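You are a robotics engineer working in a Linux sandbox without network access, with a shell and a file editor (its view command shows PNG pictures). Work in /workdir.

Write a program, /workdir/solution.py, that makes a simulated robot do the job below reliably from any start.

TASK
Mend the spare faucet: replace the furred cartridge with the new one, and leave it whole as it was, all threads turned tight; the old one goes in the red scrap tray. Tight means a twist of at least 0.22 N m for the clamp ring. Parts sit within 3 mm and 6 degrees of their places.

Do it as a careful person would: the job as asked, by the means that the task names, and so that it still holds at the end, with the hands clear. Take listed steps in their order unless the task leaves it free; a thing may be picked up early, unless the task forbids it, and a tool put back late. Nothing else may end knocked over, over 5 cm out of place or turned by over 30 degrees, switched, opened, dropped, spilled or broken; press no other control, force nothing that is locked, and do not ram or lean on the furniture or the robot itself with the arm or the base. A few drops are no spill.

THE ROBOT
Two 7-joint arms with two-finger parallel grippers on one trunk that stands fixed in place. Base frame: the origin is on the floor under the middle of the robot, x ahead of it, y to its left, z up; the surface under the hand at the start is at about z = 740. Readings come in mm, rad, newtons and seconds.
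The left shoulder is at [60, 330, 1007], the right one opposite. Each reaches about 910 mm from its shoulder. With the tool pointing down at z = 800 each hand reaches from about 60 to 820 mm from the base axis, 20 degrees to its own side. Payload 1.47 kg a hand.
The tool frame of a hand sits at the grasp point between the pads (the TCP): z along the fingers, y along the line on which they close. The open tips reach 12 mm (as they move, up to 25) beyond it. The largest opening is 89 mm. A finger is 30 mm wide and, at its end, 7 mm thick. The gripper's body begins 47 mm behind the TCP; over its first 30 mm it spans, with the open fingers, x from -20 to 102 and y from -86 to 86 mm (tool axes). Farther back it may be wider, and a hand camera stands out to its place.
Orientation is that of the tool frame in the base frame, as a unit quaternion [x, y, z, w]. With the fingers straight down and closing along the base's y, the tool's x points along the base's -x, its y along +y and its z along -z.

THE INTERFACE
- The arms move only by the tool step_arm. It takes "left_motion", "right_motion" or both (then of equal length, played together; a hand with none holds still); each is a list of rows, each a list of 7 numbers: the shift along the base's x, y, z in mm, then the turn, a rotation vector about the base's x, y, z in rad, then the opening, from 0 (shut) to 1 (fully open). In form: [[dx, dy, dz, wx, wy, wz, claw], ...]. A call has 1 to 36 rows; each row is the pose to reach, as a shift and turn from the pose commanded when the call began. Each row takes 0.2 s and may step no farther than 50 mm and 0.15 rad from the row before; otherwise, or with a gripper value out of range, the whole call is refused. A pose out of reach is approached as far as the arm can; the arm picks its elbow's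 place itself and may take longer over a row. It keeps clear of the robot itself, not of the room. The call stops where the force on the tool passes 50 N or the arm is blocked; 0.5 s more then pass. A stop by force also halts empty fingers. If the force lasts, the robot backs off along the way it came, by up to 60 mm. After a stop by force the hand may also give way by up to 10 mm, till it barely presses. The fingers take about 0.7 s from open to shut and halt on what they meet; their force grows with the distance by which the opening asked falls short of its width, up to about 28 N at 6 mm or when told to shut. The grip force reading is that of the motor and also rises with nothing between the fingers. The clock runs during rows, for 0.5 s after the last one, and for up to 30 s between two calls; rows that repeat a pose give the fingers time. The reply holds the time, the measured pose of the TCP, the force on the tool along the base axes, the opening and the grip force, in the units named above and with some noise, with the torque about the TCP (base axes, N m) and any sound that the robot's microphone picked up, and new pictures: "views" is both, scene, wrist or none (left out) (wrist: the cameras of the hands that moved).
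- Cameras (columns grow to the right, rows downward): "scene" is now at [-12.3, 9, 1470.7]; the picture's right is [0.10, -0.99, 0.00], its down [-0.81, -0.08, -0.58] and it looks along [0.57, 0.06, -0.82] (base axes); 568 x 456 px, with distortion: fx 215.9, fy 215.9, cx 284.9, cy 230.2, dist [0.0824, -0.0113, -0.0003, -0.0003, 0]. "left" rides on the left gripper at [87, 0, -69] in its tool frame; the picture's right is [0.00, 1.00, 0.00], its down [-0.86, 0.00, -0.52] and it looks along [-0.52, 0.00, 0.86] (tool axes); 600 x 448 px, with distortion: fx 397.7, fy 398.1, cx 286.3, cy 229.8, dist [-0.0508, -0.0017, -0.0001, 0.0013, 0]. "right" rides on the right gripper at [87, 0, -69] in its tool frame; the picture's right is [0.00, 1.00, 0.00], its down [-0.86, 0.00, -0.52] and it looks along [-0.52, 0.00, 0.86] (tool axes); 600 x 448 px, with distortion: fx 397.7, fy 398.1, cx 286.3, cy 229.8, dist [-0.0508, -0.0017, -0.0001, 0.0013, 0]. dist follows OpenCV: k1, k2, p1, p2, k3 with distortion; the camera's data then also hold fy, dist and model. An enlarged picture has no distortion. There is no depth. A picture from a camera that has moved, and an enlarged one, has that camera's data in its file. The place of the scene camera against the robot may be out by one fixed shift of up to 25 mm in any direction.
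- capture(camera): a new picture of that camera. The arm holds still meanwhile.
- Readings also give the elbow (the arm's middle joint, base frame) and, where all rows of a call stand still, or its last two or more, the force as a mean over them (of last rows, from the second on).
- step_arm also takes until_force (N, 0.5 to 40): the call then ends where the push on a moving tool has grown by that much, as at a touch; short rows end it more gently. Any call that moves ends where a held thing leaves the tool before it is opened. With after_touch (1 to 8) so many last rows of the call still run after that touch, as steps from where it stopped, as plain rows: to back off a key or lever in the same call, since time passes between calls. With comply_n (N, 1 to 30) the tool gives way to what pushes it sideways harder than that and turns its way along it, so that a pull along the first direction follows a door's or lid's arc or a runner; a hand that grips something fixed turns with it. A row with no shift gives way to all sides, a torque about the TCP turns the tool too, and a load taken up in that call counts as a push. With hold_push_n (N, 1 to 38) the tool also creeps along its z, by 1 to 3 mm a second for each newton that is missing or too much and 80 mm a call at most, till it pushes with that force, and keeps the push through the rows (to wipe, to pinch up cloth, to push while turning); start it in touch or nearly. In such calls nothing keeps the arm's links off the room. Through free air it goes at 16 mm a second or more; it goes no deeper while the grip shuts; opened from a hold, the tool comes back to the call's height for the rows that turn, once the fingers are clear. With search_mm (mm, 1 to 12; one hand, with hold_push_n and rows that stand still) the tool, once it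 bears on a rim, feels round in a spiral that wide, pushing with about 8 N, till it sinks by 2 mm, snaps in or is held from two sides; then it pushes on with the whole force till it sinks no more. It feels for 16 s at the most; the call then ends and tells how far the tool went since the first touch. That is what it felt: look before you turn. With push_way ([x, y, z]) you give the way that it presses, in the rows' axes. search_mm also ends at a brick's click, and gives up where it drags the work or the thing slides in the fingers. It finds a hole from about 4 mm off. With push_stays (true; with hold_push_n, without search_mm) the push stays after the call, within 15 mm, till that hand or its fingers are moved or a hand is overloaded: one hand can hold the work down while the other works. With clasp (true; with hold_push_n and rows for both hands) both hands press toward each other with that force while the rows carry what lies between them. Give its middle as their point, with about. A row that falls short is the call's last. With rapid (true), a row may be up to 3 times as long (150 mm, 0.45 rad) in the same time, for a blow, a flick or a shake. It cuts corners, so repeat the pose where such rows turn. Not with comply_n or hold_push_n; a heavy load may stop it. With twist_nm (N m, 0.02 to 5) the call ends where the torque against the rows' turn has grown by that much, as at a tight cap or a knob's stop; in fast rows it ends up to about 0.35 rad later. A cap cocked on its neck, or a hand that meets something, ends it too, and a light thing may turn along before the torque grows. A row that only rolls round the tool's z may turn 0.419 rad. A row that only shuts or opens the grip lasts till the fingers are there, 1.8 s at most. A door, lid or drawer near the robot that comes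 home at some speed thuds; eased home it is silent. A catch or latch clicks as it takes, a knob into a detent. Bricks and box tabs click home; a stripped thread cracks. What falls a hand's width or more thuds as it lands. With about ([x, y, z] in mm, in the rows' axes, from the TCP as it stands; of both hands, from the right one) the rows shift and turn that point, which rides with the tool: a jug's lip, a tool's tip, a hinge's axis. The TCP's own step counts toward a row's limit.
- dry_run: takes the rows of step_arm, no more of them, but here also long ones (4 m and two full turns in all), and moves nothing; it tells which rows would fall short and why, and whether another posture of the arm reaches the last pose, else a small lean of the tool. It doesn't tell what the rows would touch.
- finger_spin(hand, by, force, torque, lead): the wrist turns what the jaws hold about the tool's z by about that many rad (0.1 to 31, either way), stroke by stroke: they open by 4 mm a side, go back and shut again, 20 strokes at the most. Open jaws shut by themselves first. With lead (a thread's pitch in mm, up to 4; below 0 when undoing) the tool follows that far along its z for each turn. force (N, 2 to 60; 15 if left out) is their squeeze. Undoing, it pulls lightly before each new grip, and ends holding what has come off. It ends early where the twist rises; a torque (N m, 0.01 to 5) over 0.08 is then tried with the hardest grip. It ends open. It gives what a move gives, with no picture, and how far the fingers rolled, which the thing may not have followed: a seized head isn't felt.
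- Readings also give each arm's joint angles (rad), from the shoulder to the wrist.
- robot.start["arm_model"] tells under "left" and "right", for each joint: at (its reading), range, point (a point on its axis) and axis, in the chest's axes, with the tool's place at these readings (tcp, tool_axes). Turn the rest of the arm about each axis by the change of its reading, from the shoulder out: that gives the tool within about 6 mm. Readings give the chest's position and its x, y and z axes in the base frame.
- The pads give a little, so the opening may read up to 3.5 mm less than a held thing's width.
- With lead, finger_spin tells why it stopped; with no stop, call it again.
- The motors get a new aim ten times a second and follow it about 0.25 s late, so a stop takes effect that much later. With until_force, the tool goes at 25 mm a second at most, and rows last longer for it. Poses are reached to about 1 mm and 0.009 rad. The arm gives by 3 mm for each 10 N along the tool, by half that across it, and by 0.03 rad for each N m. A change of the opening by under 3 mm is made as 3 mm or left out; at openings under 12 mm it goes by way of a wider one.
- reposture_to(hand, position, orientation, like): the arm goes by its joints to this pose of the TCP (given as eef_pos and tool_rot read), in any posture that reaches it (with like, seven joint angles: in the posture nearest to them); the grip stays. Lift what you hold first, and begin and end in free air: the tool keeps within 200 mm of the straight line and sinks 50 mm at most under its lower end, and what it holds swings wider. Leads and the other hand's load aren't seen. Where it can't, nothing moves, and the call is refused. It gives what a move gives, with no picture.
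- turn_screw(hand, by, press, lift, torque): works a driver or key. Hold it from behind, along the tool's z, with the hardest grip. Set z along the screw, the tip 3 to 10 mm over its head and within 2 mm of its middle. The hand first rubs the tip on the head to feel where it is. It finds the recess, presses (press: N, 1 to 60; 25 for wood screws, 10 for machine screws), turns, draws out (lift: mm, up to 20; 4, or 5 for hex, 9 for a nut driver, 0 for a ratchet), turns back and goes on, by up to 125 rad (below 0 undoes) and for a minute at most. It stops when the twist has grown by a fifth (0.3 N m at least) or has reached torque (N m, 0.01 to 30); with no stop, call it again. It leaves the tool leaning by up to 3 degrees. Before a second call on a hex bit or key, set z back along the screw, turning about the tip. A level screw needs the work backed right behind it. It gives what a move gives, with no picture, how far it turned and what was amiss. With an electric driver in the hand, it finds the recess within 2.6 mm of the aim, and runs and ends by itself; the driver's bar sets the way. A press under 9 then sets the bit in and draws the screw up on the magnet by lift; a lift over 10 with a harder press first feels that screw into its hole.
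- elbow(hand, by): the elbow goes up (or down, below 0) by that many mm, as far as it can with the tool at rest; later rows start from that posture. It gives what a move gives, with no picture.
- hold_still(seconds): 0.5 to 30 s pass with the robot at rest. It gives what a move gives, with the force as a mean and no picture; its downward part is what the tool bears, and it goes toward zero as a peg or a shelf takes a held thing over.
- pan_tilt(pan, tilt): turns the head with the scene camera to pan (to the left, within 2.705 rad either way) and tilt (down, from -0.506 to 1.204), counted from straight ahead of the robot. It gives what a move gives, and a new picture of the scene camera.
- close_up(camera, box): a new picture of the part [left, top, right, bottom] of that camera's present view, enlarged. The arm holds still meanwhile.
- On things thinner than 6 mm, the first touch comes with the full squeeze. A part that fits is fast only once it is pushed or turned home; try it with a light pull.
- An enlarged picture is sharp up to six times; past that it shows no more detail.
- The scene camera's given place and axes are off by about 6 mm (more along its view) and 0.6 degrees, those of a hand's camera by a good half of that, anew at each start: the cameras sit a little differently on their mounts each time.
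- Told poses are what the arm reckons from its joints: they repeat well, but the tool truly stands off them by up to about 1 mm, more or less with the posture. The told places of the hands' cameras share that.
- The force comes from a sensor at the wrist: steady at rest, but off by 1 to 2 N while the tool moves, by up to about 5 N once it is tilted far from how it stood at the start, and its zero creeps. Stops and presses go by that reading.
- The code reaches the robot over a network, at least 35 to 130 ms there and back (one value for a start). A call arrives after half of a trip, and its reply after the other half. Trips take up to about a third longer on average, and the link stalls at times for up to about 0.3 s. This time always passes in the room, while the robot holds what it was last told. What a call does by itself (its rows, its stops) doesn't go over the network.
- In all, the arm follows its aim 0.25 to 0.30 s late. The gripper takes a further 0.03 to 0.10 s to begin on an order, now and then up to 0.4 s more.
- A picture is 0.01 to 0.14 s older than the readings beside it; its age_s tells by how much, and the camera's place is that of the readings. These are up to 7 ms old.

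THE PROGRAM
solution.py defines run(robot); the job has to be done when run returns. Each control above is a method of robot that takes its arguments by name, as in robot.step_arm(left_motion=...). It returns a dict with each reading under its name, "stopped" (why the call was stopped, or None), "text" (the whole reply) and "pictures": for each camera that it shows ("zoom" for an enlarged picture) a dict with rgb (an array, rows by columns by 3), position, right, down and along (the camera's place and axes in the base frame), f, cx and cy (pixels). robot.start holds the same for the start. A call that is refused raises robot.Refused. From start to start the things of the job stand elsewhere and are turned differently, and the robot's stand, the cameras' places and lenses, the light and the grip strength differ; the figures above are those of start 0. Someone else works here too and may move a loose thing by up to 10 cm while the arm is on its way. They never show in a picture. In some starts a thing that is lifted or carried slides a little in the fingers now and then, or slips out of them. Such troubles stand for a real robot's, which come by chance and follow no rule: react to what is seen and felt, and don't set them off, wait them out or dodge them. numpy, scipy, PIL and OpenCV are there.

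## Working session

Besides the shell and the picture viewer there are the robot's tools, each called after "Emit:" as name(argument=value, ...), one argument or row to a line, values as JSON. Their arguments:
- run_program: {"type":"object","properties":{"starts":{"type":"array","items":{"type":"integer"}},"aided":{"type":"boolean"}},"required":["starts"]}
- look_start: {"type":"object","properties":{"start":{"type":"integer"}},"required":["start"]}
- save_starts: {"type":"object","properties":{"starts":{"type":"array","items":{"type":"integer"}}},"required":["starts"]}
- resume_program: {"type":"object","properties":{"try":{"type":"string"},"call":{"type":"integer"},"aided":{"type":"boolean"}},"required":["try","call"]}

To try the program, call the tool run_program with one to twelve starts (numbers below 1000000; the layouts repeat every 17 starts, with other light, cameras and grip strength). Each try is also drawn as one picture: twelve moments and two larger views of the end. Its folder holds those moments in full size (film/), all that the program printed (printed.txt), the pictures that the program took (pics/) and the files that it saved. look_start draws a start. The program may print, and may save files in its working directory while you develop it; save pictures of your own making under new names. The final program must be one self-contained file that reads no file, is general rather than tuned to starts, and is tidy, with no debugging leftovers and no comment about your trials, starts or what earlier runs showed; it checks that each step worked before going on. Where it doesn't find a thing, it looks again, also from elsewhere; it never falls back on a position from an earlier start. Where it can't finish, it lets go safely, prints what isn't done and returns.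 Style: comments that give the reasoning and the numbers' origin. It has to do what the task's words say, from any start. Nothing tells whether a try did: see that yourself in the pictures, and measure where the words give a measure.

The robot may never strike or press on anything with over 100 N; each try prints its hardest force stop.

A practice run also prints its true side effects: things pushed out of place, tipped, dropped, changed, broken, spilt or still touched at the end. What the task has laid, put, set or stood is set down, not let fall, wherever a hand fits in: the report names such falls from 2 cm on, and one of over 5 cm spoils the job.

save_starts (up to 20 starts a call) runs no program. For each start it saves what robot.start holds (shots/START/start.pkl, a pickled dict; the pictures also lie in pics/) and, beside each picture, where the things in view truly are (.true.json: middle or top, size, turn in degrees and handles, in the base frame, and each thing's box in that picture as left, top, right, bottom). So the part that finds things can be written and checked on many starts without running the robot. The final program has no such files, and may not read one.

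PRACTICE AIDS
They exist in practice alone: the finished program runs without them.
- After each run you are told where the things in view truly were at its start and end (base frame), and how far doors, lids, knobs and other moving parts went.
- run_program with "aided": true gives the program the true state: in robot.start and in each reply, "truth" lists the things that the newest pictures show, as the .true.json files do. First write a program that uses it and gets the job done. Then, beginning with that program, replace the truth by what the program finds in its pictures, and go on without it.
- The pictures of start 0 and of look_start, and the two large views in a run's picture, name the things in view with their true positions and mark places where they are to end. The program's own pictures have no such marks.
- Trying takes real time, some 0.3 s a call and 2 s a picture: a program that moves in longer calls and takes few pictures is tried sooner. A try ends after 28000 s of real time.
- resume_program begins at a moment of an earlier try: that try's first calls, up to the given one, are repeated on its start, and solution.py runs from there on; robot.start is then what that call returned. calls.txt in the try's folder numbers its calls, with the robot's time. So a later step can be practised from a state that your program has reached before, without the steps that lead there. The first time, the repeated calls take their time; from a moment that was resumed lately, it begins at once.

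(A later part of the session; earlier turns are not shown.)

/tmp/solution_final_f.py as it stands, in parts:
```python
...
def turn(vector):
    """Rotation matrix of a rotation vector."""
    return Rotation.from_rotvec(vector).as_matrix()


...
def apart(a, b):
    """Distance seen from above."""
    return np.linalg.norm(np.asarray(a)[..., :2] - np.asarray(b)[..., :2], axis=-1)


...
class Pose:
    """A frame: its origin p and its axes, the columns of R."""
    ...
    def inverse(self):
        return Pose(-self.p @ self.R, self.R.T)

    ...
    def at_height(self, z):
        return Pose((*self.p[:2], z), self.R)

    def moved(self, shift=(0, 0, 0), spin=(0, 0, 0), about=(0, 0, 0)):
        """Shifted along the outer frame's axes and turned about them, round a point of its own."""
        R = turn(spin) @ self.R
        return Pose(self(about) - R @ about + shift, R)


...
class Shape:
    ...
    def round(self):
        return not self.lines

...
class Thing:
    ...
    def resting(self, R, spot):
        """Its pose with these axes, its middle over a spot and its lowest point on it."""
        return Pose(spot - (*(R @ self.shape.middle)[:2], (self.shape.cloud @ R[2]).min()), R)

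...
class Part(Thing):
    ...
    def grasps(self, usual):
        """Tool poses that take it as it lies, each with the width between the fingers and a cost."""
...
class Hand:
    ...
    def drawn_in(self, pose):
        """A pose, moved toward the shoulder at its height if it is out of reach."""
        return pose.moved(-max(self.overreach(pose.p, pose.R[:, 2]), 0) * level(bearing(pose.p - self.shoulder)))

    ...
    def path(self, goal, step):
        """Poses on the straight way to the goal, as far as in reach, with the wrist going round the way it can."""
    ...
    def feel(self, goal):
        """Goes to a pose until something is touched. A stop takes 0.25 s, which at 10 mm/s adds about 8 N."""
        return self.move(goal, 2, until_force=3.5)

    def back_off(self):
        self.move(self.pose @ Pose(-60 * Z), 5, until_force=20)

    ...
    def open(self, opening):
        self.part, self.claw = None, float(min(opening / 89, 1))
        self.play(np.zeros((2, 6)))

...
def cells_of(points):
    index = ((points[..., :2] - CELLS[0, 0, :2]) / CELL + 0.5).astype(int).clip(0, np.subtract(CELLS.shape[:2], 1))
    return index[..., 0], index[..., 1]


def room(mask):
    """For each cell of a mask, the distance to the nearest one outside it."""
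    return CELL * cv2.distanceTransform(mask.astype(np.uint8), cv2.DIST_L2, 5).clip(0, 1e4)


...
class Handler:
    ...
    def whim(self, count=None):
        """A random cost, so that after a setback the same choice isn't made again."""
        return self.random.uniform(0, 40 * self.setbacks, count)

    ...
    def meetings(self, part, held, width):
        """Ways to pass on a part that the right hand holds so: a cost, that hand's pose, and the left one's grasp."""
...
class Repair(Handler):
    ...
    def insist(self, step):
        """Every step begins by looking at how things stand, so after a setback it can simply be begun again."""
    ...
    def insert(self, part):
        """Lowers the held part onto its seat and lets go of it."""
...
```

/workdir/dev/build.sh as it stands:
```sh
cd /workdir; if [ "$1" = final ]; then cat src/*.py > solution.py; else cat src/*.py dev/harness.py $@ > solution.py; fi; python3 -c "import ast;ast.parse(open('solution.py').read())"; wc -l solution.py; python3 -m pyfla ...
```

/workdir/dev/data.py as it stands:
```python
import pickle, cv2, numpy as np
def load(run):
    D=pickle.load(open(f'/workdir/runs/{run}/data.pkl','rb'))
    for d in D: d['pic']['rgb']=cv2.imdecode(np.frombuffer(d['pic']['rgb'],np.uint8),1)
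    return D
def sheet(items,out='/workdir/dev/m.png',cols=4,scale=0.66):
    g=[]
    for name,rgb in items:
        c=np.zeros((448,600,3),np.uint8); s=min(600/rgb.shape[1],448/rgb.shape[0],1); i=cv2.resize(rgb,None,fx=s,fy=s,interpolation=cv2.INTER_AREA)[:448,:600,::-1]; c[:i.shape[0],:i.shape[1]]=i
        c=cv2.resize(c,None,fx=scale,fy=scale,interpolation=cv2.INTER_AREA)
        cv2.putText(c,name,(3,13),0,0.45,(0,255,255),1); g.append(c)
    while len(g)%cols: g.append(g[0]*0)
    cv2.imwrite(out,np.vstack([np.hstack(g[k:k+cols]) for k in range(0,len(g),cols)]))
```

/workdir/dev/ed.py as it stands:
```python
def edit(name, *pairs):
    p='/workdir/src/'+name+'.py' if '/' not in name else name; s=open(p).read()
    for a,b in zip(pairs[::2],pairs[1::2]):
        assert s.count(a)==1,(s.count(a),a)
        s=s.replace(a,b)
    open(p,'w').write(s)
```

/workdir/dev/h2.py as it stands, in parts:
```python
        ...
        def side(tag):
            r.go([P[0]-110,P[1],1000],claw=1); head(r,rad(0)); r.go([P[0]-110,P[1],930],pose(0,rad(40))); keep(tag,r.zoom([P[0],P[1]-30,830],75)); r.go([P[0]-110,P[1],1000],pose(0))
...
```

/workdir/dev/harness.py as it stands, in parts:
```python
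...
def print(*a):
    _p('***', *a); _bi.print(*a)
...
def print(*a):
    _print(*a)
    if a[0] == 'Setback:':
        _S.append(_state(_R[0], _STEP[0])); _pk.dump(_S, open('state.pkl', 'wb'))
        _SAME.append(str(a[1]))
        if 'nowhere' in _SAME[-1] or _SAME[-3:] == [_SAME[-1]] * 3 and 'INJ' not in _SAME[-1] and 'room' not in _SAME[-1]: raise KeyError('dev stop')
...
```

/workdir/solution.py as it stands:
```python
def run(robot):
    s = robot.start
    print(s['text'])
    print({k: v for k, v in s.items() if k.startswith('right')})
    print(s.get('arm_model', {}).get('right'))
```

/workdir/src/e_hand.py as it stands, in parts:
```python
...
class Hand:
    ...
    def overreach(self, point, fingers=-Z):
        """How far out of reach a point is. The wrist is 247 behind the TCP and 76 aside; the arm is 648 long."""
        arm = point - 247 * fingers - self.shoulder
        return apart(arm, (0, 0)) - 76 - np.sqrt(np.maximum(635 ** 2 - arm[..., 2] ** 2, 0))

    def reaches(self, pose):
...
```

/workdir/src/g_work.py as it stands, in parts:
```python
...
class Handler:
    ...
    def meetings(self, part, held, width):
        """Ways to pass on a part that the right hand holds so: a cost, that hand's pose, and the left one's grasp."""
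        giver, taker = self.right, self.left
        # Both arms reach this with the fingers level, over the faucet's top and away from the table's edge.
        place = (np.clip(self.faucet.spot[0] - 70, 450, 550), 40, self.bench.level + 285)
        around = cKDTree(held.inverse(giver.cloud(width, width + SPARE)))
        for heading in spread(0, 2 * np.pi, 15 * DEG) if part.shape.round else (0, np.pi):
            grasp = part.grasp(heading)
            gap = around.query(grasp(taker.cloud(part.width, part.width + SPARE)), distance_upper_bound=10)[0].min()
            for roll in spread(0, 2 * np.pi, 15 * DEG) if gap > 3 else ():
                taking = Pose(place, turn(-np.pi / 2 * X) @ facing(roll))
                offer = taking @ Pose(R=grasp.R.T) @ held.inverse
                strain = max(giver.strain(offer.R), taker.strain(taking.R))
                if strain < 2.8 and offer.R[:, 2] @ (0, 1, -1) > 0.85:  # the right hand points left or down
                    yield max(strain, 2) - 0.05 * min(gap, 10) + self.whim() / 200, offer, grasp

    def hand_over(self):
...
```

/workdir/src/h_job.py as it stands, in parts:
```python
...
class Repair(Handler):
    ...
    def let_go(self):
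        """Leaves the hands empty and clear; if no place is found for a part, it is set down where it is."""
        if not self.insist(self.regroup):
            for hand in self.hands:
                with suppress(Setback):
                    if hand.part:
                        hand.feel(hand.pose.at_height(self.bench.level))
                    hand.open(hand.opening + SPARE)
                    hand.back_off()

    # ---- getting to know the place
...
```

Emit:
resume_program(
  try="064_start96307",
  call=257,
)

```text
start 96307: the program ran to its end; ended at 506 s after 0 calls; force stops 0; side effects: cartridge new is still touched; picture: runs/065_start96307/film.png
truly, at the start (base frame, mm): spare faucet middle [630.0, -94.0, 790.0], turned -91.0 degrees; new cartridge middle [593.0, -342.0, 783.0], turned -105.0 degrees; dome cover middle [631.0, -59.0, 844.0], turned -91.0 degrees; faucet lever middle [630.0, -92.0, 878.0], turned -91.0 degrees; scrap tray top [681.0, 249.0, 744.0], turned -90.0 degrees; white parts tray middle [592.0, -383.0, 747.0], turned -105.0 degrees
truly, at the end (base frame, mm): spare faucet middle [630.0, -94.0, 790.0], turned -91.0 degrees; new cartridge middle [528.0, 3.0, 1005.0], turned -160.0 degrees; clamp ring middle [730.0, -280.0, 748.0], turned -144.0 degrees; dome cover middle [570.0, -530.0, 755.0], turned -96.0 degrees; faucet lever middle [539.0, 112.0, 754.0], turned -92.0 degrees; furred cartridge middle [681.0, 248.0, 783.0], turned -101.0 degrees; scrap tray top [683.0, 255.0, 744.0], turned -92.0 degrees; red scrap tray middle [683.0, 255.0, 755.0], turned -92.0 degrees; faucet leaflet middle [941.0, -3.0, 873.0], turned -97.0 degrees
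time: 506.2
left_eef_pos: [329.8, 478.7, 1082.1]
left_tool_rot: [-0.706, 0.708, 0.001, -0.001]
left_ft_force: [0.0, -0.1, 0.1]
left_torque: [0.02, -0.02, 0.0]
left_gripper_width: 88.5
left_grip_force: 0.1
left_joint angles: [0.447, -0.775, -0.614, 2.208, -0.415, 1.607, -1.609]
left_elbow: [-84.1, 433.0, 1246.1]
right_eef_pos: [539.4, -19.5, 1018.7]
right_tool_rot: [0.761, -0.61, -0.173, 0.139]
right_ft_force: [-0.3, 0.5, -0.8]
right_torque: [-0.06, -0.03, 0.03]
right_gripper_width: 34.3
right_grip_force: 27.9
right_joint angles: [0.501, 0.979, -0.133, 0.398, 0.339, 2.162, 1.888]
right_elbow: [301.8, -205.1, 1127.0]
right hand out of reach, approached as far as the arm can: row 2 (row 2: the arm is stretched; short by 8.0 mm and 0.035 rad)
right joints allow a turn about the tool's z of: [1.047, -5.061]
chest position: [0.0, -0.0, 1007.2]
chest axes: [[1.0, 0.0, 0.0], [0.0, 1.0, 0.0], [0.0, 0.0, 1.0]]
head pan, tilt: [0.0, 0.948]
{'right_eef_pos': [539.4, -19.5, 1018.7], 'right_tool_rot': [0.761, -0.61, -0.173, 0.139], 'right_ft_force': [-0.3, 0.5, -0.8], 'right_torque': [-0.06, -0.03, 0.03], 'right_gripper_width': 34.3, 'right_grip_force': 27.9, 'right_joint angles': [0.501, 0.979, -0.133, 0.398, 0.339, 2.162, 1.888], 'right_elbow': [301.8, -205.1, 1127.0], 'right hand out of reach, approached as far as the arm can': 'row 2 (row 2: the arm is stretched; short by 8.0 mm and 0.035 rad)', "right joints allow a turn about the tool's z of": [1.047, -5.061]}
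{'at': [1.3261, -0.71785, -0.69761, 2.02807, -0.43965, 1.68983, -2.43526], 'range': [[-3.05433, 3.05433], [-2.02458, 2.05949], [-3.05433, 3.05433], [-0.05236, 3.15905], [-3.05433, 3.05433], [-1.65806, 3.10669], [-3.05433, 3.05433]], 'point': [[60.0, -330.0, 0.0], [60.0, -330.0, 0.0], [13.3, -517.0, 220.7], [53.4, -495.7, 247.2], [327.0, -305.5, 357.8], [327.0, -305.5, 357.8], [384.9, -256.1, 260.9]], 'axis': [[0.0, 0.0, 1.0], [-0.9702, 0.2422, 0.0], [-0.1593, -0.6381, 0.7533], [-0.6263, 0.6551, 0.4225], [0.7551, 0.6446, 0.1198], [-0.6493, 0.7605, -0.0001], [0.0008, 0.0005, -1.0]], 'slides': [False, False, False, False, False, False, False], 'tcp': [385.0, -256.0, 111.1], 'tool_axes': [[-1.0, -0.0004, -0.0008], [-0.0004, 1.0, 0.0005], [0.0008, 0.0005, -1.0]]}
```

```bash
cd /workdir && cp /tmp/solution_final_f.py solution.py && cat dev/inj.py; cat dev/vt.py; cat src/f_bench.py; python3 - <<'E'
import numpy as np
from scipy.spatial.transform import Rotation as R
z=R.from_quat([0.761,-0.61,-0.173,0.139]).as_matrix()[:,2]
arm=np.array([539.4,-19.5,1018.7])-247*z-[60,-330,1007]
aside=arm-(arm@z)*z
w=arm-76*aside/np.linalg.norm(aside)
print(z,np.linalg.norm(w))
E
```

```text
# ---- development only: lets parts fall in mid-carry, to practise the recovery
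_play = Hand.play
_rng = [None]; _drops = {}
def _inj(self, steps, **options):
    steps = np.array(steps, float)
    if _rng[0] is None: _rng[0] = np.random.default_rng(int(abs(self.link.robot.start['right_eef_pos'][0]) * 1000) + SEED)
    g = _rng[0]
    part = self.part
    if part and not options and np.linalg.norm(steps[-1, :3]) > 30 and sum(_drops.values()) < MAXD and _drops.get(part.name, 0) < 2 and part.name in WHICH and g.random() < PROB:
        k = int(g.integers(0, len(steps)))
        rows = [[*map(float, s), self.claw if i < k else min((self.opening + 14) / 89, 1)] for i, s in enumerate(steps[:k + 2])]
        self.link('step_arm', **{self.side + '_motion': rows})
        self.link('step_arm', **{self.side + '_motion': [[0, 0, 0, 0, 0, 0, 0.0]] * 3})
        _drops[part.name] = _drops.get(part.name, 0) + 1
        if self.opening < 2:
            self.part = None; part.spot = (self.pose @ self.held)(part.shape.middle)
            raise Setback(f"INJECTED drop of the {part.name} at {self.pose.p}")
        _p('injection caught it again'); return False
    return _play(self, steps, **options)
Hand.play = _inj
SEED, MAXD, PROB = 2, 5, 0.25
WHICH = ('lever', 'dome cover', 'clamp ring', 'furred cartridge', 'new cartridge')
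import sys; sys.path.insert(0,'/workdir/dev')
from data import *
import glob
for f in sorted(glob.glob('/workdir/src/*.py')): exec(compile(open(f).read(),f,'exec'))
np.set_printoptions(precision=2,suppress=True,linewidth=170)
def overlay(view,shape,pose,up=1,im=None):
    if im is None:
        im=cv2.resize(view.rgb,None,fx=up,fy=up,interpolation=cv2.INTER_CUBIC).copy()
        im=(255*(im/255.)**0.75).astype(np.uint8)
    pts,px,n=view.trace(shape,pose,2.0); k=view.shows(pose(pts)); pts,px,n=pts[k],px[k],n[k]
    if len(pts):
        off,w=view.match(px,n,max(0.5*view.scale(pose.p),1.5))
        for q,o,ww in zip(px,off,w):
            good=ww>0.4 and abs(o)<max(0.35*view.scale(pose.p),0.8)
            cv2.circle(im,tuple(np.round(((q+0.5)*up-0.5)*8).astype(int)),10,(0,255,0) if good else (255,0,0),-1,cv2.LINE_AA,3)
    return im
def tpose(t,k=0):
    a=t['yaw']*DEG; c=np.array(t['centre'],float)
    return Pose([*(c[:2]-k*level(a)[:2]),t['foot_top_z'][0]],turn(a*Z))
def mkview(d,corr=Pose()):
    v=View(d['pic'],corr); v.hide(Pose(d['p'],d['R'])(finger_cloud(round(d['w'])))); return v
RUNS=['017_start1','017_start13','017_start15']+[f'018_start{k}' for k in (0,2,5,6,8,9,10,13)]+['020_start10']
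def dv(d):
    v=View(d['pic'],Pose(*d['corr'])); v.depth=d['depth'].astype(np.float32); return v
class _Rb: start=pickle.load(open('/workdir/shots/3/start.pkl','rb'))
PARTS={p.name:p for p in Repair(_Rb).things if isinstance(p,Part)}
def faucet_of(d):
    f=Faucet('faucet',BODY); f.build([PARTS[n] for n in d['parts']]); f.pose=d['faucet'] and Pose(*d['faucet']); return f

_J=Repair(_Rb); _J.bench.level=740.3
def sight(*a,**k): return _J.sight(*a,**k)


# ------------------------------------------------------------------------------------------- table

CELL = 2  # mm
CELLS = grid(np.arange(150, 1050, CELL), np.arange(-800, 800, CELL), [0]).reshape(450, 800, 3)  # all within reach


def cells_of(points):
    index = ((points[..., :2] - CELLS[0, 0, :2]) / CELL + 0.5).astype(int).clip(0, np.subtract(CELLS.shape[:2], 1))
    return index[..., 0], index[..., 1]


def room(mask):
    """For each cell of a mask, the distance to the nearest one outside it."""
    return CELL * cv2.distanceTransform(mask.astype(np.uint8), cv2.DIST_L2, 5).clip(0, 1e4)


def patches(mask):
    """The connected parts of a mask, the largest first."""
    count, labels, stats, _ = cv2.connectedComponentsWithStats(mask.astype(np.uint8))
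    return [labels == k for k in sorted(range(1, count), key=lambda k: -stats[k, cv2.CC_STAT_AREA])[:8]]


class Bench:
    """The table from above, as the scene camera shows it."""

    def __init__(self, link):
        self.link = link
        self.level = 740.0        # roughly, until it has been touched
        self.shift = np.zeros(3)  # by which things appear displaced in the scene camera
        self.first = None         # the picture that later ones are compared with
        self.free = self.table = np.zeros(CELLS.shape[:2], bool)

    def look(self, anchor=None):
        """Takes a new picture. On an anchor, a thing that a hand has just seen, the camera's error is measured."""
        self.view = View(self.link("pan_tilt", pan=0.0, tilt=0.95)["pictures"]["scene"])
        if anchor:
            across = spread(-48, 48, 3)  # 25 mm of fixed shift, and the mount's play seen from 0.9 m
            for seen in peaks(self.view, anchor.shape, [anchor.pose], grid(across, across, [0]), 3, 1):
                self.shift, self.first = seen.p - anchor.pose.p, None
        self.rgb = self.view.sample(self.view.rgb, CELLS + self.level * Z + self.shift)
        self.first = self.rgb if self.first is None else self.first
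        self.chart()

    def chart(self):
        """The free top is made of large areas without edges, and the table is their hull."""
        shade = np.log(cv2.GaussianBlur(self.rgb.astype(np.float32), (0, 0), 2) + 15)
        slope = np.hypot(*np.gradient(shade, CELL, axis=(0, 1))).max(axis=2)
        # The limit is a step of 9 % under that blur. Areas are larger than a tray and don't connect through chinks.
        areas = [area for area in patches(room(slope < 0.009) > 14) if area.sum() * CELL ** 2 > 200 ** 2]
        if not areas:
            raise Setback("no table is in sight")
        ahead = apart(CELLS, (600, 0)) < 400
        tone = np.median(shade[max(areas, key=lambda area: area[ahead].sum())])
        self.free = room(~np.any([area for area in areas if abs(np.median(shade[area]) - tone) < 0.4], axis=0)) < 20
        hull = cv2.convexHull(cv2.findNonZero(self.free.astype(np.uint8)))
        self.table = cv2.fillConvexPoly(np.zeros(self.free.shape, np.uint8), hull, 1) > 0

    def places(self, mask, step):
        """Points of the table top within a mask, about a step apart."""
        every = slice(None, None, round(step / CELL))
        return CELLS[every, every][(mask & self.table)[every, every]] + self.level * Z

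    def stands_out(self, shape, pose):
        """How well a thing explains a gap in the free top, which should show round it and never behind it."""
        eye = self.view.camera.p - self.shift
        rays = pose(shape.cloud) - eye
        shown = np.ones_like(self.free)
        shown[cells_of(eye + rays * (self.level - eye[2]) / rays[:, 2:])] = False
        gaps, free = room(shown)[self.table], self.free[self.table]
        return free[(gaps > 20) & (gaps < 50)].mean() - 2 * free[gaps <= CELL].mean()  # 20 is left for its shadow

    def poses_of(self, shape, yaws):
        """Where a large thing may stand, the likeliest place first."""
        middle = np.array([650, 0, self.level])
        shifts = self.places(room(self.free) < 20, 8) + self.shift - middle
        near = grid(spread(-8, 8, 2), spread(-8, 8, 2), [0])
        rough = peaks(self.view, shape, [Pose(middle, turn(yaw * Z)) for yaw in yaws], shifts, 8, 12)
        return sorted((pose.moved(-self.shift) for pose in rough), reverse=True, key=lambda pose:
                      scan(self.view, shape, pose, self.shift + near, 2.5).max() * self.stands_out(shape, pose))

    def hints(self, thing):
        """Where the picture suggests a thing: the faucet by its lines, others by their colour or by a change."""
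        if isinstance(thing, Faucet):
            return [pose.p for pose in self.poses_of(thing.shape, spread(-np.pi, np.pi, 4 * DEG))]
        change = cv2.GaussianBlur(cv2.absdiff(self.rgb, self.first).max(axis=2), (0, 0), 3)
        mask = change > 0.15 * np.median(self.rgb[self.free]) if thing.hue is None else coloured(self.rgb, thing.hue)
        return [CELLS[patch].mean(axis=0) + self.level * Z for patch in patches(room(mask & self.table) > 4)]
[-4.32682207e-01 -4.97765552e-04 -9.01546372e-01] 648.5800015488431
```

```bash
cd /workdir && python3 - <<'E'
import sys; sys.path.insert(0,'dev')
from ed import edit
edit('e_hand', '''        """How far out of reach a point is. The wrist is 247 behind the TCP and 76 aside; the arm is 648 long."""
        arm = point - 247 * fingers - self.shoulder
        return apart(arm, (0, 0)) - 76 - np.sqrt(np.maximum(635 ** 2 - arm[..., 2] ** 2, 0))
''', '''        """How far a point is out of reach, at its height. The arm is 648 long up to the wrist, less a margin."""
        # The wrist is 247 behind the TCP and 76 off the tool's axis, at best on the shoulder's side.
        arm = point - 247 * fingers - self.shoulder
        aside = arm - np.multiply.outer(arm @ fingers, fingers)
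        arm = arm - 76 * aside / (np.linalg.norm(aside, axis=-1, keepdims=True) + 1e-9)
        return apart(arm, (0, 0)) - np.sqrt(np.maximum(635 ** 2 - arm[..., 2] ** 2, 0))
''')
edit('g_work', '''                    yield max(strain, 2) - 0.05 * min(gap, 10) + self.whim() / 200, offer, grasp
''', '''                    clear = offer @ Pose(-60 * Z)  # it has to reach as far as it backs off
                    shift = giver.drawn_in(clear).p - clear.p
                    cost = max(strain, 2) - 0.05 * min(gap, 10) + np.linalg.norm(shift) / 100
                    yield cost + self.whim() / 200, offer.moved(shift), grasp
''')
edit('h_job', '''        """Leaves the hands empty and clear; if no place is found for a part, it is set down where it is."""
        if not self.insist(self.regroup):
            for hand in self.hands:
                with suppress(Setback):
                    if hand.part:
                        hand.feel(hand.pose.at_height(self.bench.level))
                    hand.open(hand.opening + SPARE)
                    hand.back_off()
''', '''        """Leaves the hands empty and clear. At worst a part is set down where it is, unless it could fall."""
        if not self.insist(self.regroup):
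            for hand in self.hands:
                with suppress(Setback):
                    over_table = room(self.bench.table)[cells_of(hand.pose.p)] > 50
                    if not hand.part or over_table and hand.feel(hand.pose.at_height(self.bench.level)):
                        hand.open(hand.opening + SPARE)
                        hand.back_off()
''')
E
cat > dev/t63.py <<'E'
exec(open('/workdir/dev/vt.py').read())
j=_J
for fx in (520,640):
  j.faucet.spot=np.array([fx,-80,790.])
  for name in ('new cartridge','clamp ring','dome cover','lever'):
    part=[p for p in j.things if p.name==name][0]
    for ri,rest in enumerate(part.rests[1:]):
        part.pose=part.resting(turn(0.7*Z)@rest,np.array([600,-200,740.]))
        gs=sorted(part.grasps(j.right.usual),key=lambda g:g[2])[:30]
        out=[]
        for pose,w,c in gs:
            plans=list(j.meetings(part,pose.inverse@part.pose,w))
            if plans:
                cst,offer,grasp=min(plans,key=lambda p:p[0])
                pp=(offer@pose.inverse@part.pose@grasp).p
                out.append((round(pp[0]),round(pp[1])))
        print(fx,name,ri,len(out),'of',len(gs),sorted(set(out)))
E
python3 dev/t63.py
```

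```text
520 new cartridge 0 11 of 30 [(450, 103)]
520 clamp ring 0 30 of 30 [(450, 65)]
520 clamp ring 1 14 of 20 [(450, 65)]
520 dome cover 0 30 of 30 [(450, 64)]
520 dome cover 1 7 of 20 [(450, 64)]
520 lever 0 17 of 30 [(450, 66), (450, 67)]
520 lever 1 5 of 30 [(450, 66), (450, 67)]
520 lever 2 5 of 30 [(450, 66)]
640 new cartridge 0 11 of 30 [(550, 103)]
640 clamp ring 0 30 of 30 [(550, 65)]
640 clamp ring 1 14 of 20 [(550, 65)]
640 dome cover 0 30 of 30 [(550, 64)]
640 dome cover 1 7 of 20 [(550, 64)]
640 lever 0 17 of 30 [(550, 66), (550, 67)]
640 lever 1 5 of 30 [(550, 66), (550, 67)]
640 lever 2 5 of 30 [(550, 66)]
```

```bash
cd /workdir && sed -i 's/^SEED, MAXD, PROB = .*/SEED, MAXD, PROB = 7, 4, 0.3/' dev/inj.py && bash dev/build.sh dev/inj.py
```

```text
1768 solution.py
```

Emit:
run_program(
  starts=[96301,96302,96307,96309,96311,96308,96304,96305,96306,96313,96314,96315],
  aided=true,
)

```text
start 96301: the program ran to its end; ended at 890 s after 476 calls; force stops 0; side effects: none; picture: runs/066_start96301/film.png
truly, at the start (base frame, mm): spare faucet middle [677.0, -117.0, 790.0], turned -89.0 degrees; new cartridge middle [567.0, -293.0, 783.0], turned -87.0 degrees; dome cover middle [677.0, -82.0, 844.0], turned -89.0 degrees; faucet lever middle [677.0, -115.0, 878.0], turned -89.0 degrees; scrap tray top [682.0, 264.0, 744.0], turned -90.0 degrees; white parts tray middle [579.0, -333.0, 747.0], turned -87.0 degrees
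truly, at the end (base frame, mm): spare faucet middle [672.0, -114.0, 790.0], turned -85.0 degrees; new cartridge middle [669.0, -80.0, 845.0], turned -85.0 degrees; dome cover middle [669.0, -79.0, 844.0], turned -114.0 degrees; faucet lever middle [672.0, -112.0, 878.0], turned -85.0 degrees; furred cartridge middle [681.0, 263.0, 783.0], turned -71.0 degrees; scrap tray top [682.0, 264.0, 744.0], turned -90.0 degrees; white parts tray middle [579.0, -333.0, 747.0], turned -87.0 degrees
Setback: INJECTED drop of the dome cover at [ 680.4 -124.7  928.1]
Setback: the dome cover slipped out of the fingers
Setback: INJECTED drop of the clamp ring at [669.9 -79.  913.6]
Setback: INJECTED drop of the furred cartridge at [668.5 -78.3 923.5]
Setback: the clamp ring doesn't go down to its seat

start 96302: the program ran to its end; ended at 815 s after 441 calls; force stops 0; side effects: none; picture: runs/066_start96302/film.png
truly, at the start (base frame, mm): spare faucet middle [605.0, -43.0, 790.0], turned -89.0 degrees; new cartridge middle [617.0, -303.0, 783.0], turned -81.0 degrees; dome cover middle [605.0, -8.0, 844.0], turned -89.0 degrees; faucet lever middle [605.0, -41.0, 878.0], turned -89.0 degrees; scrap tray top [572.0, 290.0, 744.0], turned -88.0 degrees; red scrap tray middle [572.0, 290.0, 755.0], turned -88.0 degrees
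truly, at the end (base frame, mm): spare faucet middle [605.0, -43.0, 790.0], turned -89.0 degrees; new cartridge middle [604.0, -8.0, 845.0], turned -143.0 degrees; dome cover middle [605.0, -8.0, 844.0], turned -91.0 degrees; faucet lever middle [605.0, -41.0, 878.0], turned -90.0 degrees; furred cartridge middle [571.0, 289.0, 783.0], turned -101.0 degrees; scrap tray top [572.0, 290.0, 744.0], turned -88.0 degrees
Setback: INJECTED drop of the clamp ring at [ 679.9 -469.7  929.3]
Setback: INJECTED drop of the furred cartridge at [460.4 -88.7 854.4]
Setback: INJECTED drop of the new cartridge at [ 615.3 -301.9  893.5]
Setback: INJECTED drop of the new cartridge at [ 616.5 -302.3  891.1]

start 96307: the program ran to its end; ended at 1066 s after 512 calls; force stops 0; side effects: none; picture: runs/066_start96307/film.png
truly, at the start (base frame, mm): spare faucet middle [630.0, -94.0, 790.0], turned -91.0 degrees; new cartridge middle [593.0, -342.0, 783.0], turned -105.0 degrees; dome cover middle [631.0, -59.0, 844.0], turned -91.0 degrees; faucet lever middle [630.0, -92.0, 878.0], turned -91.0 degrees; scrap tray top [681.0, 249.0, 744.0], turned -90.0 degrees; white parts tray middle [592.0, -383.0, 747.0], turned -105.0 degrees
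truly, at the end (base frame, mm): spare faucet middle [630.0, -94.0, 790.0], turned -91.0 degrees; new cartridge middle [631.0, -59.0, 845.0], turned -104.0 degrees; dome cover middle [631.0, -59.0, 844.0], turned -93.0 degrees; faucet lever middle [631.0, -92.0, 878.0], turned -90.0 degrees; furred cartridge middle [681.0, 248.0, 783.0], turned -91.0 degrees; scrap tray top [681.0, 249.0, 744.0], turned -90.0 degrees; white parts tray middle [592.0, -383.0, 747.0], turned -105.0 degrees
Setback: INJECTED drop of the lever at [556.1 106.  930.7]
Setback: INJECTED drop of the lever at [533.3 101.5 835.1]
Setback: INJECTED drop of the clamp ring at [ 681.5 -169.1  929.3]
Setback: INJECTED drop of the clamp ring at [ 667.9 -138.3  845.4]
Setback: there was no room for the fingers at the clamp ring

start 96309: the program ran to its end; ended at 453 s after 123 calls; force stops 0; side effects: none; picture: runs/066_start96309/film.png
truly, at the start (base frame, mm): spare faucet middle [609.0, -63.0, 790.0], turned -83.0 degrees; new cartridge middle [542.0, -270.0, 783.0], turned -98.0 degrees; dome cover middle [604.0, -28.0, 844.0], turned -83.0 degrees; faucet lever middle [608.0, -61.0, 878.0], turned -83.0 degrees; scrap tray top [583.0, 308.0, 744.0], turned -89.0 degrees; white parts tray middle [546.0, -311.0, 747.0], turned -98.0 degrees
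truly, at the end (base frame, mm): spare faucet middle [609.0, -63.0, 790.0], turned -83.0 degrees; new cartridge middle [542.0, -270.0, 783.0], turned -98.0 degrees; dome cover middle [604.0, -28.0, 844.0], turned -83.0 degrees; faucet lever middle [763.0, -144.0, 780.0], turned -49.0 degrees; furred cartridge middle [604.0, -28.0, 845.0], turned -83.0 degrees; scrap tray top [583.0, 308.0, 744.0], turned -89.0 degrees; white parts tray middle [546.0, -311.0, 747.0], turned -98.0 degrees
Setback: INJECTED drop of the lever at [ 641.9 -147.6  930.7]
Setback: the lever is nowhere to be seen
EXC re' in _SAME[-1] or _SAME[-3:] == [_SAME[-1]] * 3 and 'INJ' not in _SAME[-1] and 'room' not in _SAME[-1]: raise KeyError('dev stop')
                                                                                                                       ^^^^^^^^^^^^^^^^^^^^^^^^^^
KeyError: 'dev stop'

start 96311: the program ran to its end; ended at 882 s after 422 calls; force stops 0; side effects: none; picture: runs/066_start96311/film.png
truly, at the start (base frame, mm): spare faucet middle [637.0, -112.0, 790.0], turned -94.0 degrees; new cartridge middle [676.0, -338.0, 783.0], turned -90.0 degrees; dome cover middle [639.0, -77.0, 844.0], turned -94.0 degrees; faucet lever middle [637.0, -110.0, 878.0], turned -94.0 degrees; scrap tray top [682.0, 249.0, 744.0], turned -100.0 degrees
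truly, at the end (base frame, mm): spare faucet middle [614.0, -239.0, 796.0], turned -88.0 degrees; new cartridge middle [1206.0, -423.0, 758.0], turned -177.0 degrees; clamp ring middle [629.0, 20.0, 748.0], turned -144.0 degrees; dome cover middle [599.0, -530.0, 755.0], turned 27.0 degrees; faucet lever middle [550.0, 100.0, 754.0], turned -91.0 degrees; furred cartridge middle [681.0, 252.0, 783.0], turned -110.0 degrees; scrap tray top [682.0, 249.0, 744.0], turned -100.0 degrees; white parts tray middle [696.0, -384.0, 747.0], turned -92.0 degrees; red scrap tray middle [682.0, 249.0, 755.0], turned -100.0 degrees
Setback: INJECTED drop of the dome cover at [ 636.6 -206.   929. ]
Setback: INJECTED drop of the dome cover at [ 597.9 -489.5  870.6]
Setback: INJECTED drop of the furred cartridge at [ 602.1 -220.6  924.6]
Setback: the furred cartridge slipped out of the fingers
Setback: the new cartridge is nowhere to be seen
EXC re' in _SAME[-1] or _SAME[-3:] == [_SAME[-1]] * 3 and 'INJ' not in _SAME[-1] and 'room' not in _SAME[-1]: raise KeyError('dev stop')
                                                                                                                       ^^^^^^^^^^^^^^^^^^^^^^^^^^
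KeyError: 'dev stop'

start 96308: the program ran to its end; ended at 848 s after 421 calls; force stops 0; side effects: spare dome on the floor; picture: runs/066_start96308/film.png
truly, at the start (base frame, mm): spare faucet middle [584.0, -50.0, 790.0], turned -81.0 degrees; new cartridge middle [574.0, -242.0, 783.0], turned -76.0 degrees; dome cover middle [578.0, -15.0, 844.0], turned -81.0 degrees; faucet lever middle [583.0, -48.0, 878.0], turned -81.0 degrees; scrap tray top [573.0, 315.0, 744.0], turned -83.0 degrees; white parts tray middle [593.0, -279.0, 747.0], turned -76.0 degrees; red scrap tray middle [573.0, 315.0, 755.0], turned -83.0 degrees
truly, at the end (base frame, mm): spare faucet middle [584.0, -50.0, 790.0], turned -81.0 degrees; new cartridge middle [579.0, -15.0, 845.0], turned -76.0 degrees; clamp ring middle [578.0, -15.0, 838.0], turned 161.0 degrees; dome cover middle [116.0, -404.0, 15.0], turned -122.0 degrees; faucet lever middle [702.0, -431.0, 754.0], turned -89.0 degrees; furred cartridge middle [572.0, 314.0, 783.0], turned -85.0 degrees; scrap tray top [573.0, 315.0, 744.0], turned -83.0 degrees; white parts tray middle [593.0, -279.0, 747.0], turned -76.0 degrees; faucet leaflet middle [923.0, -92.0, 873.0], turned -104.0 degrees; red scrap tray middle [573.0, 315.0, 755.0], turned -83.0 degrees
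Setback: INJECTED drop of the furred cartridge at [578.6 -14.1 922.6]
Setback: INJECTED drop of the furred cartridge at [578.2 -16.1 924.2]
Setback: INJECTED drop of the clamp ring at [500.  140.1 853.8]
Setback: INJECTED drop of the dome cover at [579.7 -69.8 943.4]
Setback: the dome cover is nowhere to be seen
EXC re' in _SAME[-1] or _SAME[-3:] == [_SAME[-1]] * 3 and 'INJ' not in _SAME[-1] and 'room' not in _SAME[-1]: raise KeyError('dev stop')
                                                                                                                       ^^^^^^^^^^^^^^^^^^^^^^^^^^
KeyError: 'dev stop'

start 96304: the program ran to its end; ended at 1177 s after 580 calls; force stops 0; side effects: none; picture: runs/066_start96304/film.png
truly, at the start (base frame, mm): spare faucet middle [453.0, -99.0, 790.0], turned -104.0 degrees; new cartridge middle [395.0, -355.0, 783.0], turned -84.0 degrees; dome cover middle [461.0, -65.0, 844.0], turned -104.0 degrees; faucet lever middle [453.0, -97.0, 878.0], turned -104.0 degrees; scrap tray top [489.0, 258.0, 744.0], turned -106.0 degrees; red scrap tray middle [489.0, 258.0, 755.0], turned -106.0 degrees; white parts tray middle [409.0, -394.0, 747.0], turned -84.0 degrees; faucet leaflet middle [764.0, -18.0, 873.0], turned -105.0 degrees
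truly, at the end (base frame, mm): spare faucet middle [452.0, -97.0, 790.0], turned -103.0 degrees; dome cover middle [460.0, -63.0, 844.0], turned -135.0 degrees; faucet lever middle [451.0, -95.0, 878.0], turned -106.0 degrees; furred cartridge middle [489.0, 259.0, 783.0], turned -101.0 degrees; scrap tray top [489.0, 258.0, 744.0], turned -106.0 degrees; white parts tray middle [409.0, -394.0, 747.0], turned -84.0 degrees; red scrap tray middle [489.0, 258.0, 755.0], turned -106.0 degrees
Setback: INJECTED drop of the lever at [531.6  42.1 930.6]
Setback: the dome cover slipped out of the fingers
Setback: the furred cartridge slipped out of the fingers
Setback: INJECTED drop of the new cartridge at [461.2 -63.4 922.6]
Setback: INJECTED drop of the new cartridge at [ 589.5 -360.   812.3]

start 96305: the program ran to its end; ended at 770 s after 411 calls; force stops 0; side effects: none; picture: runs/066_start96305/film.png
truly, at the start (base frame, mm): spare faucet middle [504.0, -70.0, 790.0], turned -104.0 degrees; new cartridge middle [416.0, -246.0, 783.0], turned -85.0 degrees; dome cover middle [513.0, -36.0, 844.0], turned -104.0 degrees; faucet lever middle [504.0, -68.0, 878.0], turned -104.0 degrees; scrap tray top [521.0, 313.0, 744.0], turned -81.0 degrees; red scrap tray middle [521.0, 313.0, 755.0], turned -81.0 degrees; white parts tray middle [429.0, -285.0, 747.0], turned -85.0 degrees; faucet leaflet middle [777.0, 7.0, 873.0], turned -81.0 degrees
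truly, at the end (base frame, mm): spare faucet middle [504.0, -70.0, 790.0], turned -105.0 degrees; dome cover middle [513.0, -36.0, 844.0], turned -105.0 degrees; faucet lever middle [504.0, -68.0, 878.0], turned -105.0 degrees; furred cartridge middle [521.0, 312.0, 783.0], turned -80.0 degrees; scrap tray top [521.0, 313.0, 744.0], turned -81.0 degrees; white parts tray middle [424.0, -286.0, 747.0], turned -84.0 degrees; red scrap tray middle [521.0, 313.0, 755.0], turned -81.0 degrees
Setback: INJECTED drop of the furred cartridge at [512.9 -34.  924.5]
Setback: INJECTED drop of the clamp ring at [ 541.6 -172.4  940.2]
Setback: INJECTED drop of the clamp ring at [513.  -35.7 930.8]

start 96306: the program ran to its end; ended at 614 s after 284 calls; force stops 0; side effects: cartridge old on the floor; picture: runs/066_start96306/film.png
truly, at the start (base frame, mm): spare faucet middle [538.0, -4.0, 790.0], turned -65.0 degrees; new cartridge middle [538.0, -235.0, 783.0], turned -128.0 degrees; dome cover middle [523.0, 27.0, 844.0], turned -65.0 degrees; faucet lever middle [537.0, -3.0, 878.0], turned -65.0 degrees; scrap tray top [524.0, 364.0, 744.0], turned -83.0 degrees; red scrap tray middle [524.0, 364.0, 755.0], turned -83.0 degrees
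truly, at the end (base frame, mm): spare faucet middle [538.0, -4.0, 790.0], turned -65.0 degrees; new cartridge middle [538.0, -235.0, 783.0], turned -128.0 degrees; clamp ring middle [471.0, 190.0, 748.0], turned -124.0 degrees; dome cover middle [721.0, -311.0, 755.0], turned -65.0 degrees; faucet lever middle [700.0, -180.0, 754.0], turned -91.0 degrees; furred cartridge middle [496.0, 271.0, 18.0], turned -138.0 degrees; scrap tray top [524.0, 365.0, 744.0], turned -83.0 degrees; red scrap tray middle [524.0, 365.0, 755.0], turned -83.0 degrees; white parts tray middle [521.0, -273.0, 747.0], turned -128.0 degrees
Setback: INJECTED drop of the furred cartridge at [481.8 -41.6 923.2]
Setback: INJECTED drop of the furred cartridge at [466.4 326.9 821. ]
Setback: the furred cartridge is nowhere to be seen
EXC re' in _SAME[-1] or _SAME[-3:] == [_SAME[-1]] * 3 and 'INJ' not in _SAME[-1] and 'room' not in _SAME[-1]: raise KeyError('dev stop')
                                                                                                                       ^^^^^^^^^^^^^^^^^^^^^^^^^^
KeyError: 'dev stop'

start 96313: the program ran to its end; ended at 1028 s after 505 calls; force stops 0; side effects: none; picture: runs/066_start96313/film.png
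truly, at the start (base frame, mm): spare faucet middle [535.0, 3.0, 790.0], turned -77.0 degrees; new cartridge middle [512.0, -253.0, 783.0], turned -64.0 degrees; dome cover middle [527.0, 37.0, 844.0], turned -77.0 degrees; faucet lever middle [535.0, 5.0, 878.0], turned -77.0 degrees; scrap tray top [535.0, 356.0, 744.0], turned -93.0 degrees; white parts tray middle [538.0, -284.0, 747.0], turned -64.0 degrees
truly, at the end (base frame, mm): spare faucet middle [535.0, 3.0, 790.0], turned -77.0 degrees; new cartridge middle [527.0, 37.0, 845.0], turned -56.0 degrees; dome cover middle [527.0, 37.0, 844.0], turned -76.0 degrees; faucet lever middle [535.0, 5.0, 878.0], turned -76.0 degrees; furred cartridge middle [535.0, 354.0, 762.0], turned -180.0 degrees; scrap tray top [535.0, 356.0, 744.0], turned -93.0 degrees; red scrap tray middle [535.0, 356.0, 755.0], turned -93.0 degrees; white parts tray middle [538.0, -284.0, 747.0], turned -64.0 degrees
Setback: INJECTED drop of the lever at [ 652.9 -157.7  931.8]
Setback: INJECTED drop of the lever at [ 712.7 -113.5  844.8]
Setback: INJECTED drop of the furred cartridge at [527.1  38.3 908.4]
Setback: INJECTED drop of the furred cartridge at [ 451.5 -163.   896.3]

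start 96314: the program ran to its end; ended at 386 s after 148 calls; force stops 0; side effects: none; picture: runs/066_start96314/film.png
truly, at the start (base frame, mm): spare faucet middle [662.0, -97.0, 790.0], turned -89.0 degrees; new cartridge middle [689.0, -342.0, 783.0], turned -93.0 degrees; dome cover middle [662.0, -62.0, 844.0], turned -89.0 degrees; faucet lever middle [662.0, -95.0, 878.0], turned -89.0 degrees; scrap tray top [630.0, 257.0, 744.0], turned -84.0 degrees
truly, at the end (base frame, mm): spare faucet middle [662.0, -97.0, 790.0], turned -89.0 degrees; new cartridge middle [689.0, -342.0, 783.0], turned -93.0 degrees; clamp ring middle [662.0, -62.0, 838.0], turned -89.0 degrees; dome cover middle [195.0, -6.0, 61.0], turned -27.0 degrees; faucet lever middle [540.0, -282.0, 754.0], turned -89.0 degrees; furred cartridge middle [662.0, -62.0, 845.0], turned -89.0 degrees; scrap tray top [630.0, 257.0, 744.0], turned -84.0 degrees; white parts tray middle [697.0, -383.0, 747.0], turned -93.0 degrees
Setback: INJECTED drop of the dome cover at [611.5  10.  929.1]
Setback: the dome cover is nowhere to be seen
EXC re' in _SAME[-1] or _SAME[-3:] == [_SAME[-1]] * 3 and 'INJ' not in _SAME[-1] and 'room' not in _SAME[-1]: raise KeyError('dev stop')
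                                                                                                                       ^^^^^^^^^^^^^^^^^^^^^^^^^^
KeyError: 'dev stop'

start 96315: the program ran to its end; ended at 1023 s after 542 calls; force stops 0; side effects: none; picture: runs/066_start96315/film.png
truly, at the start (base frame, mm): spare faucet middle [527.0, -179.0, 790.0], turned -104.0 degrees; new cartridge middle [418.0, -369.0, 783.0], turned -98.0 degrees; dome cover middle [536.0, -145.0, 844.0], turned -104.0 degrees; faucet lever middle [527.0, -177.0, 878.0], turned -104.0 degrees; scrap tray top [532.0, 210.0, 744.0], turned -107.0 degrees; white parts tray middle [423.0, -410.0, 747.0], turned -98.0 degrees; red scrap tray middle [532.0, 210.0, 755.0], turned -107.0 degrees
truly, at the end (base frame, mm): spare faucet middle [527.0, -179.0, 790.0], turned -104.0 degrees; dome cover middle [536.0, -145.0, 844.0], turned 74.0 degrees; faucet lever middle [528.0, -177.0, 878.0], turned -104.0 degrees; furred cartridge middle [532.0, 208.0, 783.0], turned -104.0 degrees; scrap tray top [532.0, 210.0, 744.0], turned -107.0 degrees; white parts tray middle [423.0, -410.0, 747.0], turned -98.0 degrees
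Setback: INJECTED drop of the dome cover at [618.8  -7.4 929.1]
Setback: INJECTED drop of the dome cover at [628.2 -59.8 874.2]
Setback: INJECTED drop of the new cartridge at [ 461.  -300.6  922.9]
Setback: INJECTED drop of the new cartridge at [ 434.6 -293.5  813.6]
Setback: the new cartridge slipped out of the fingers
```

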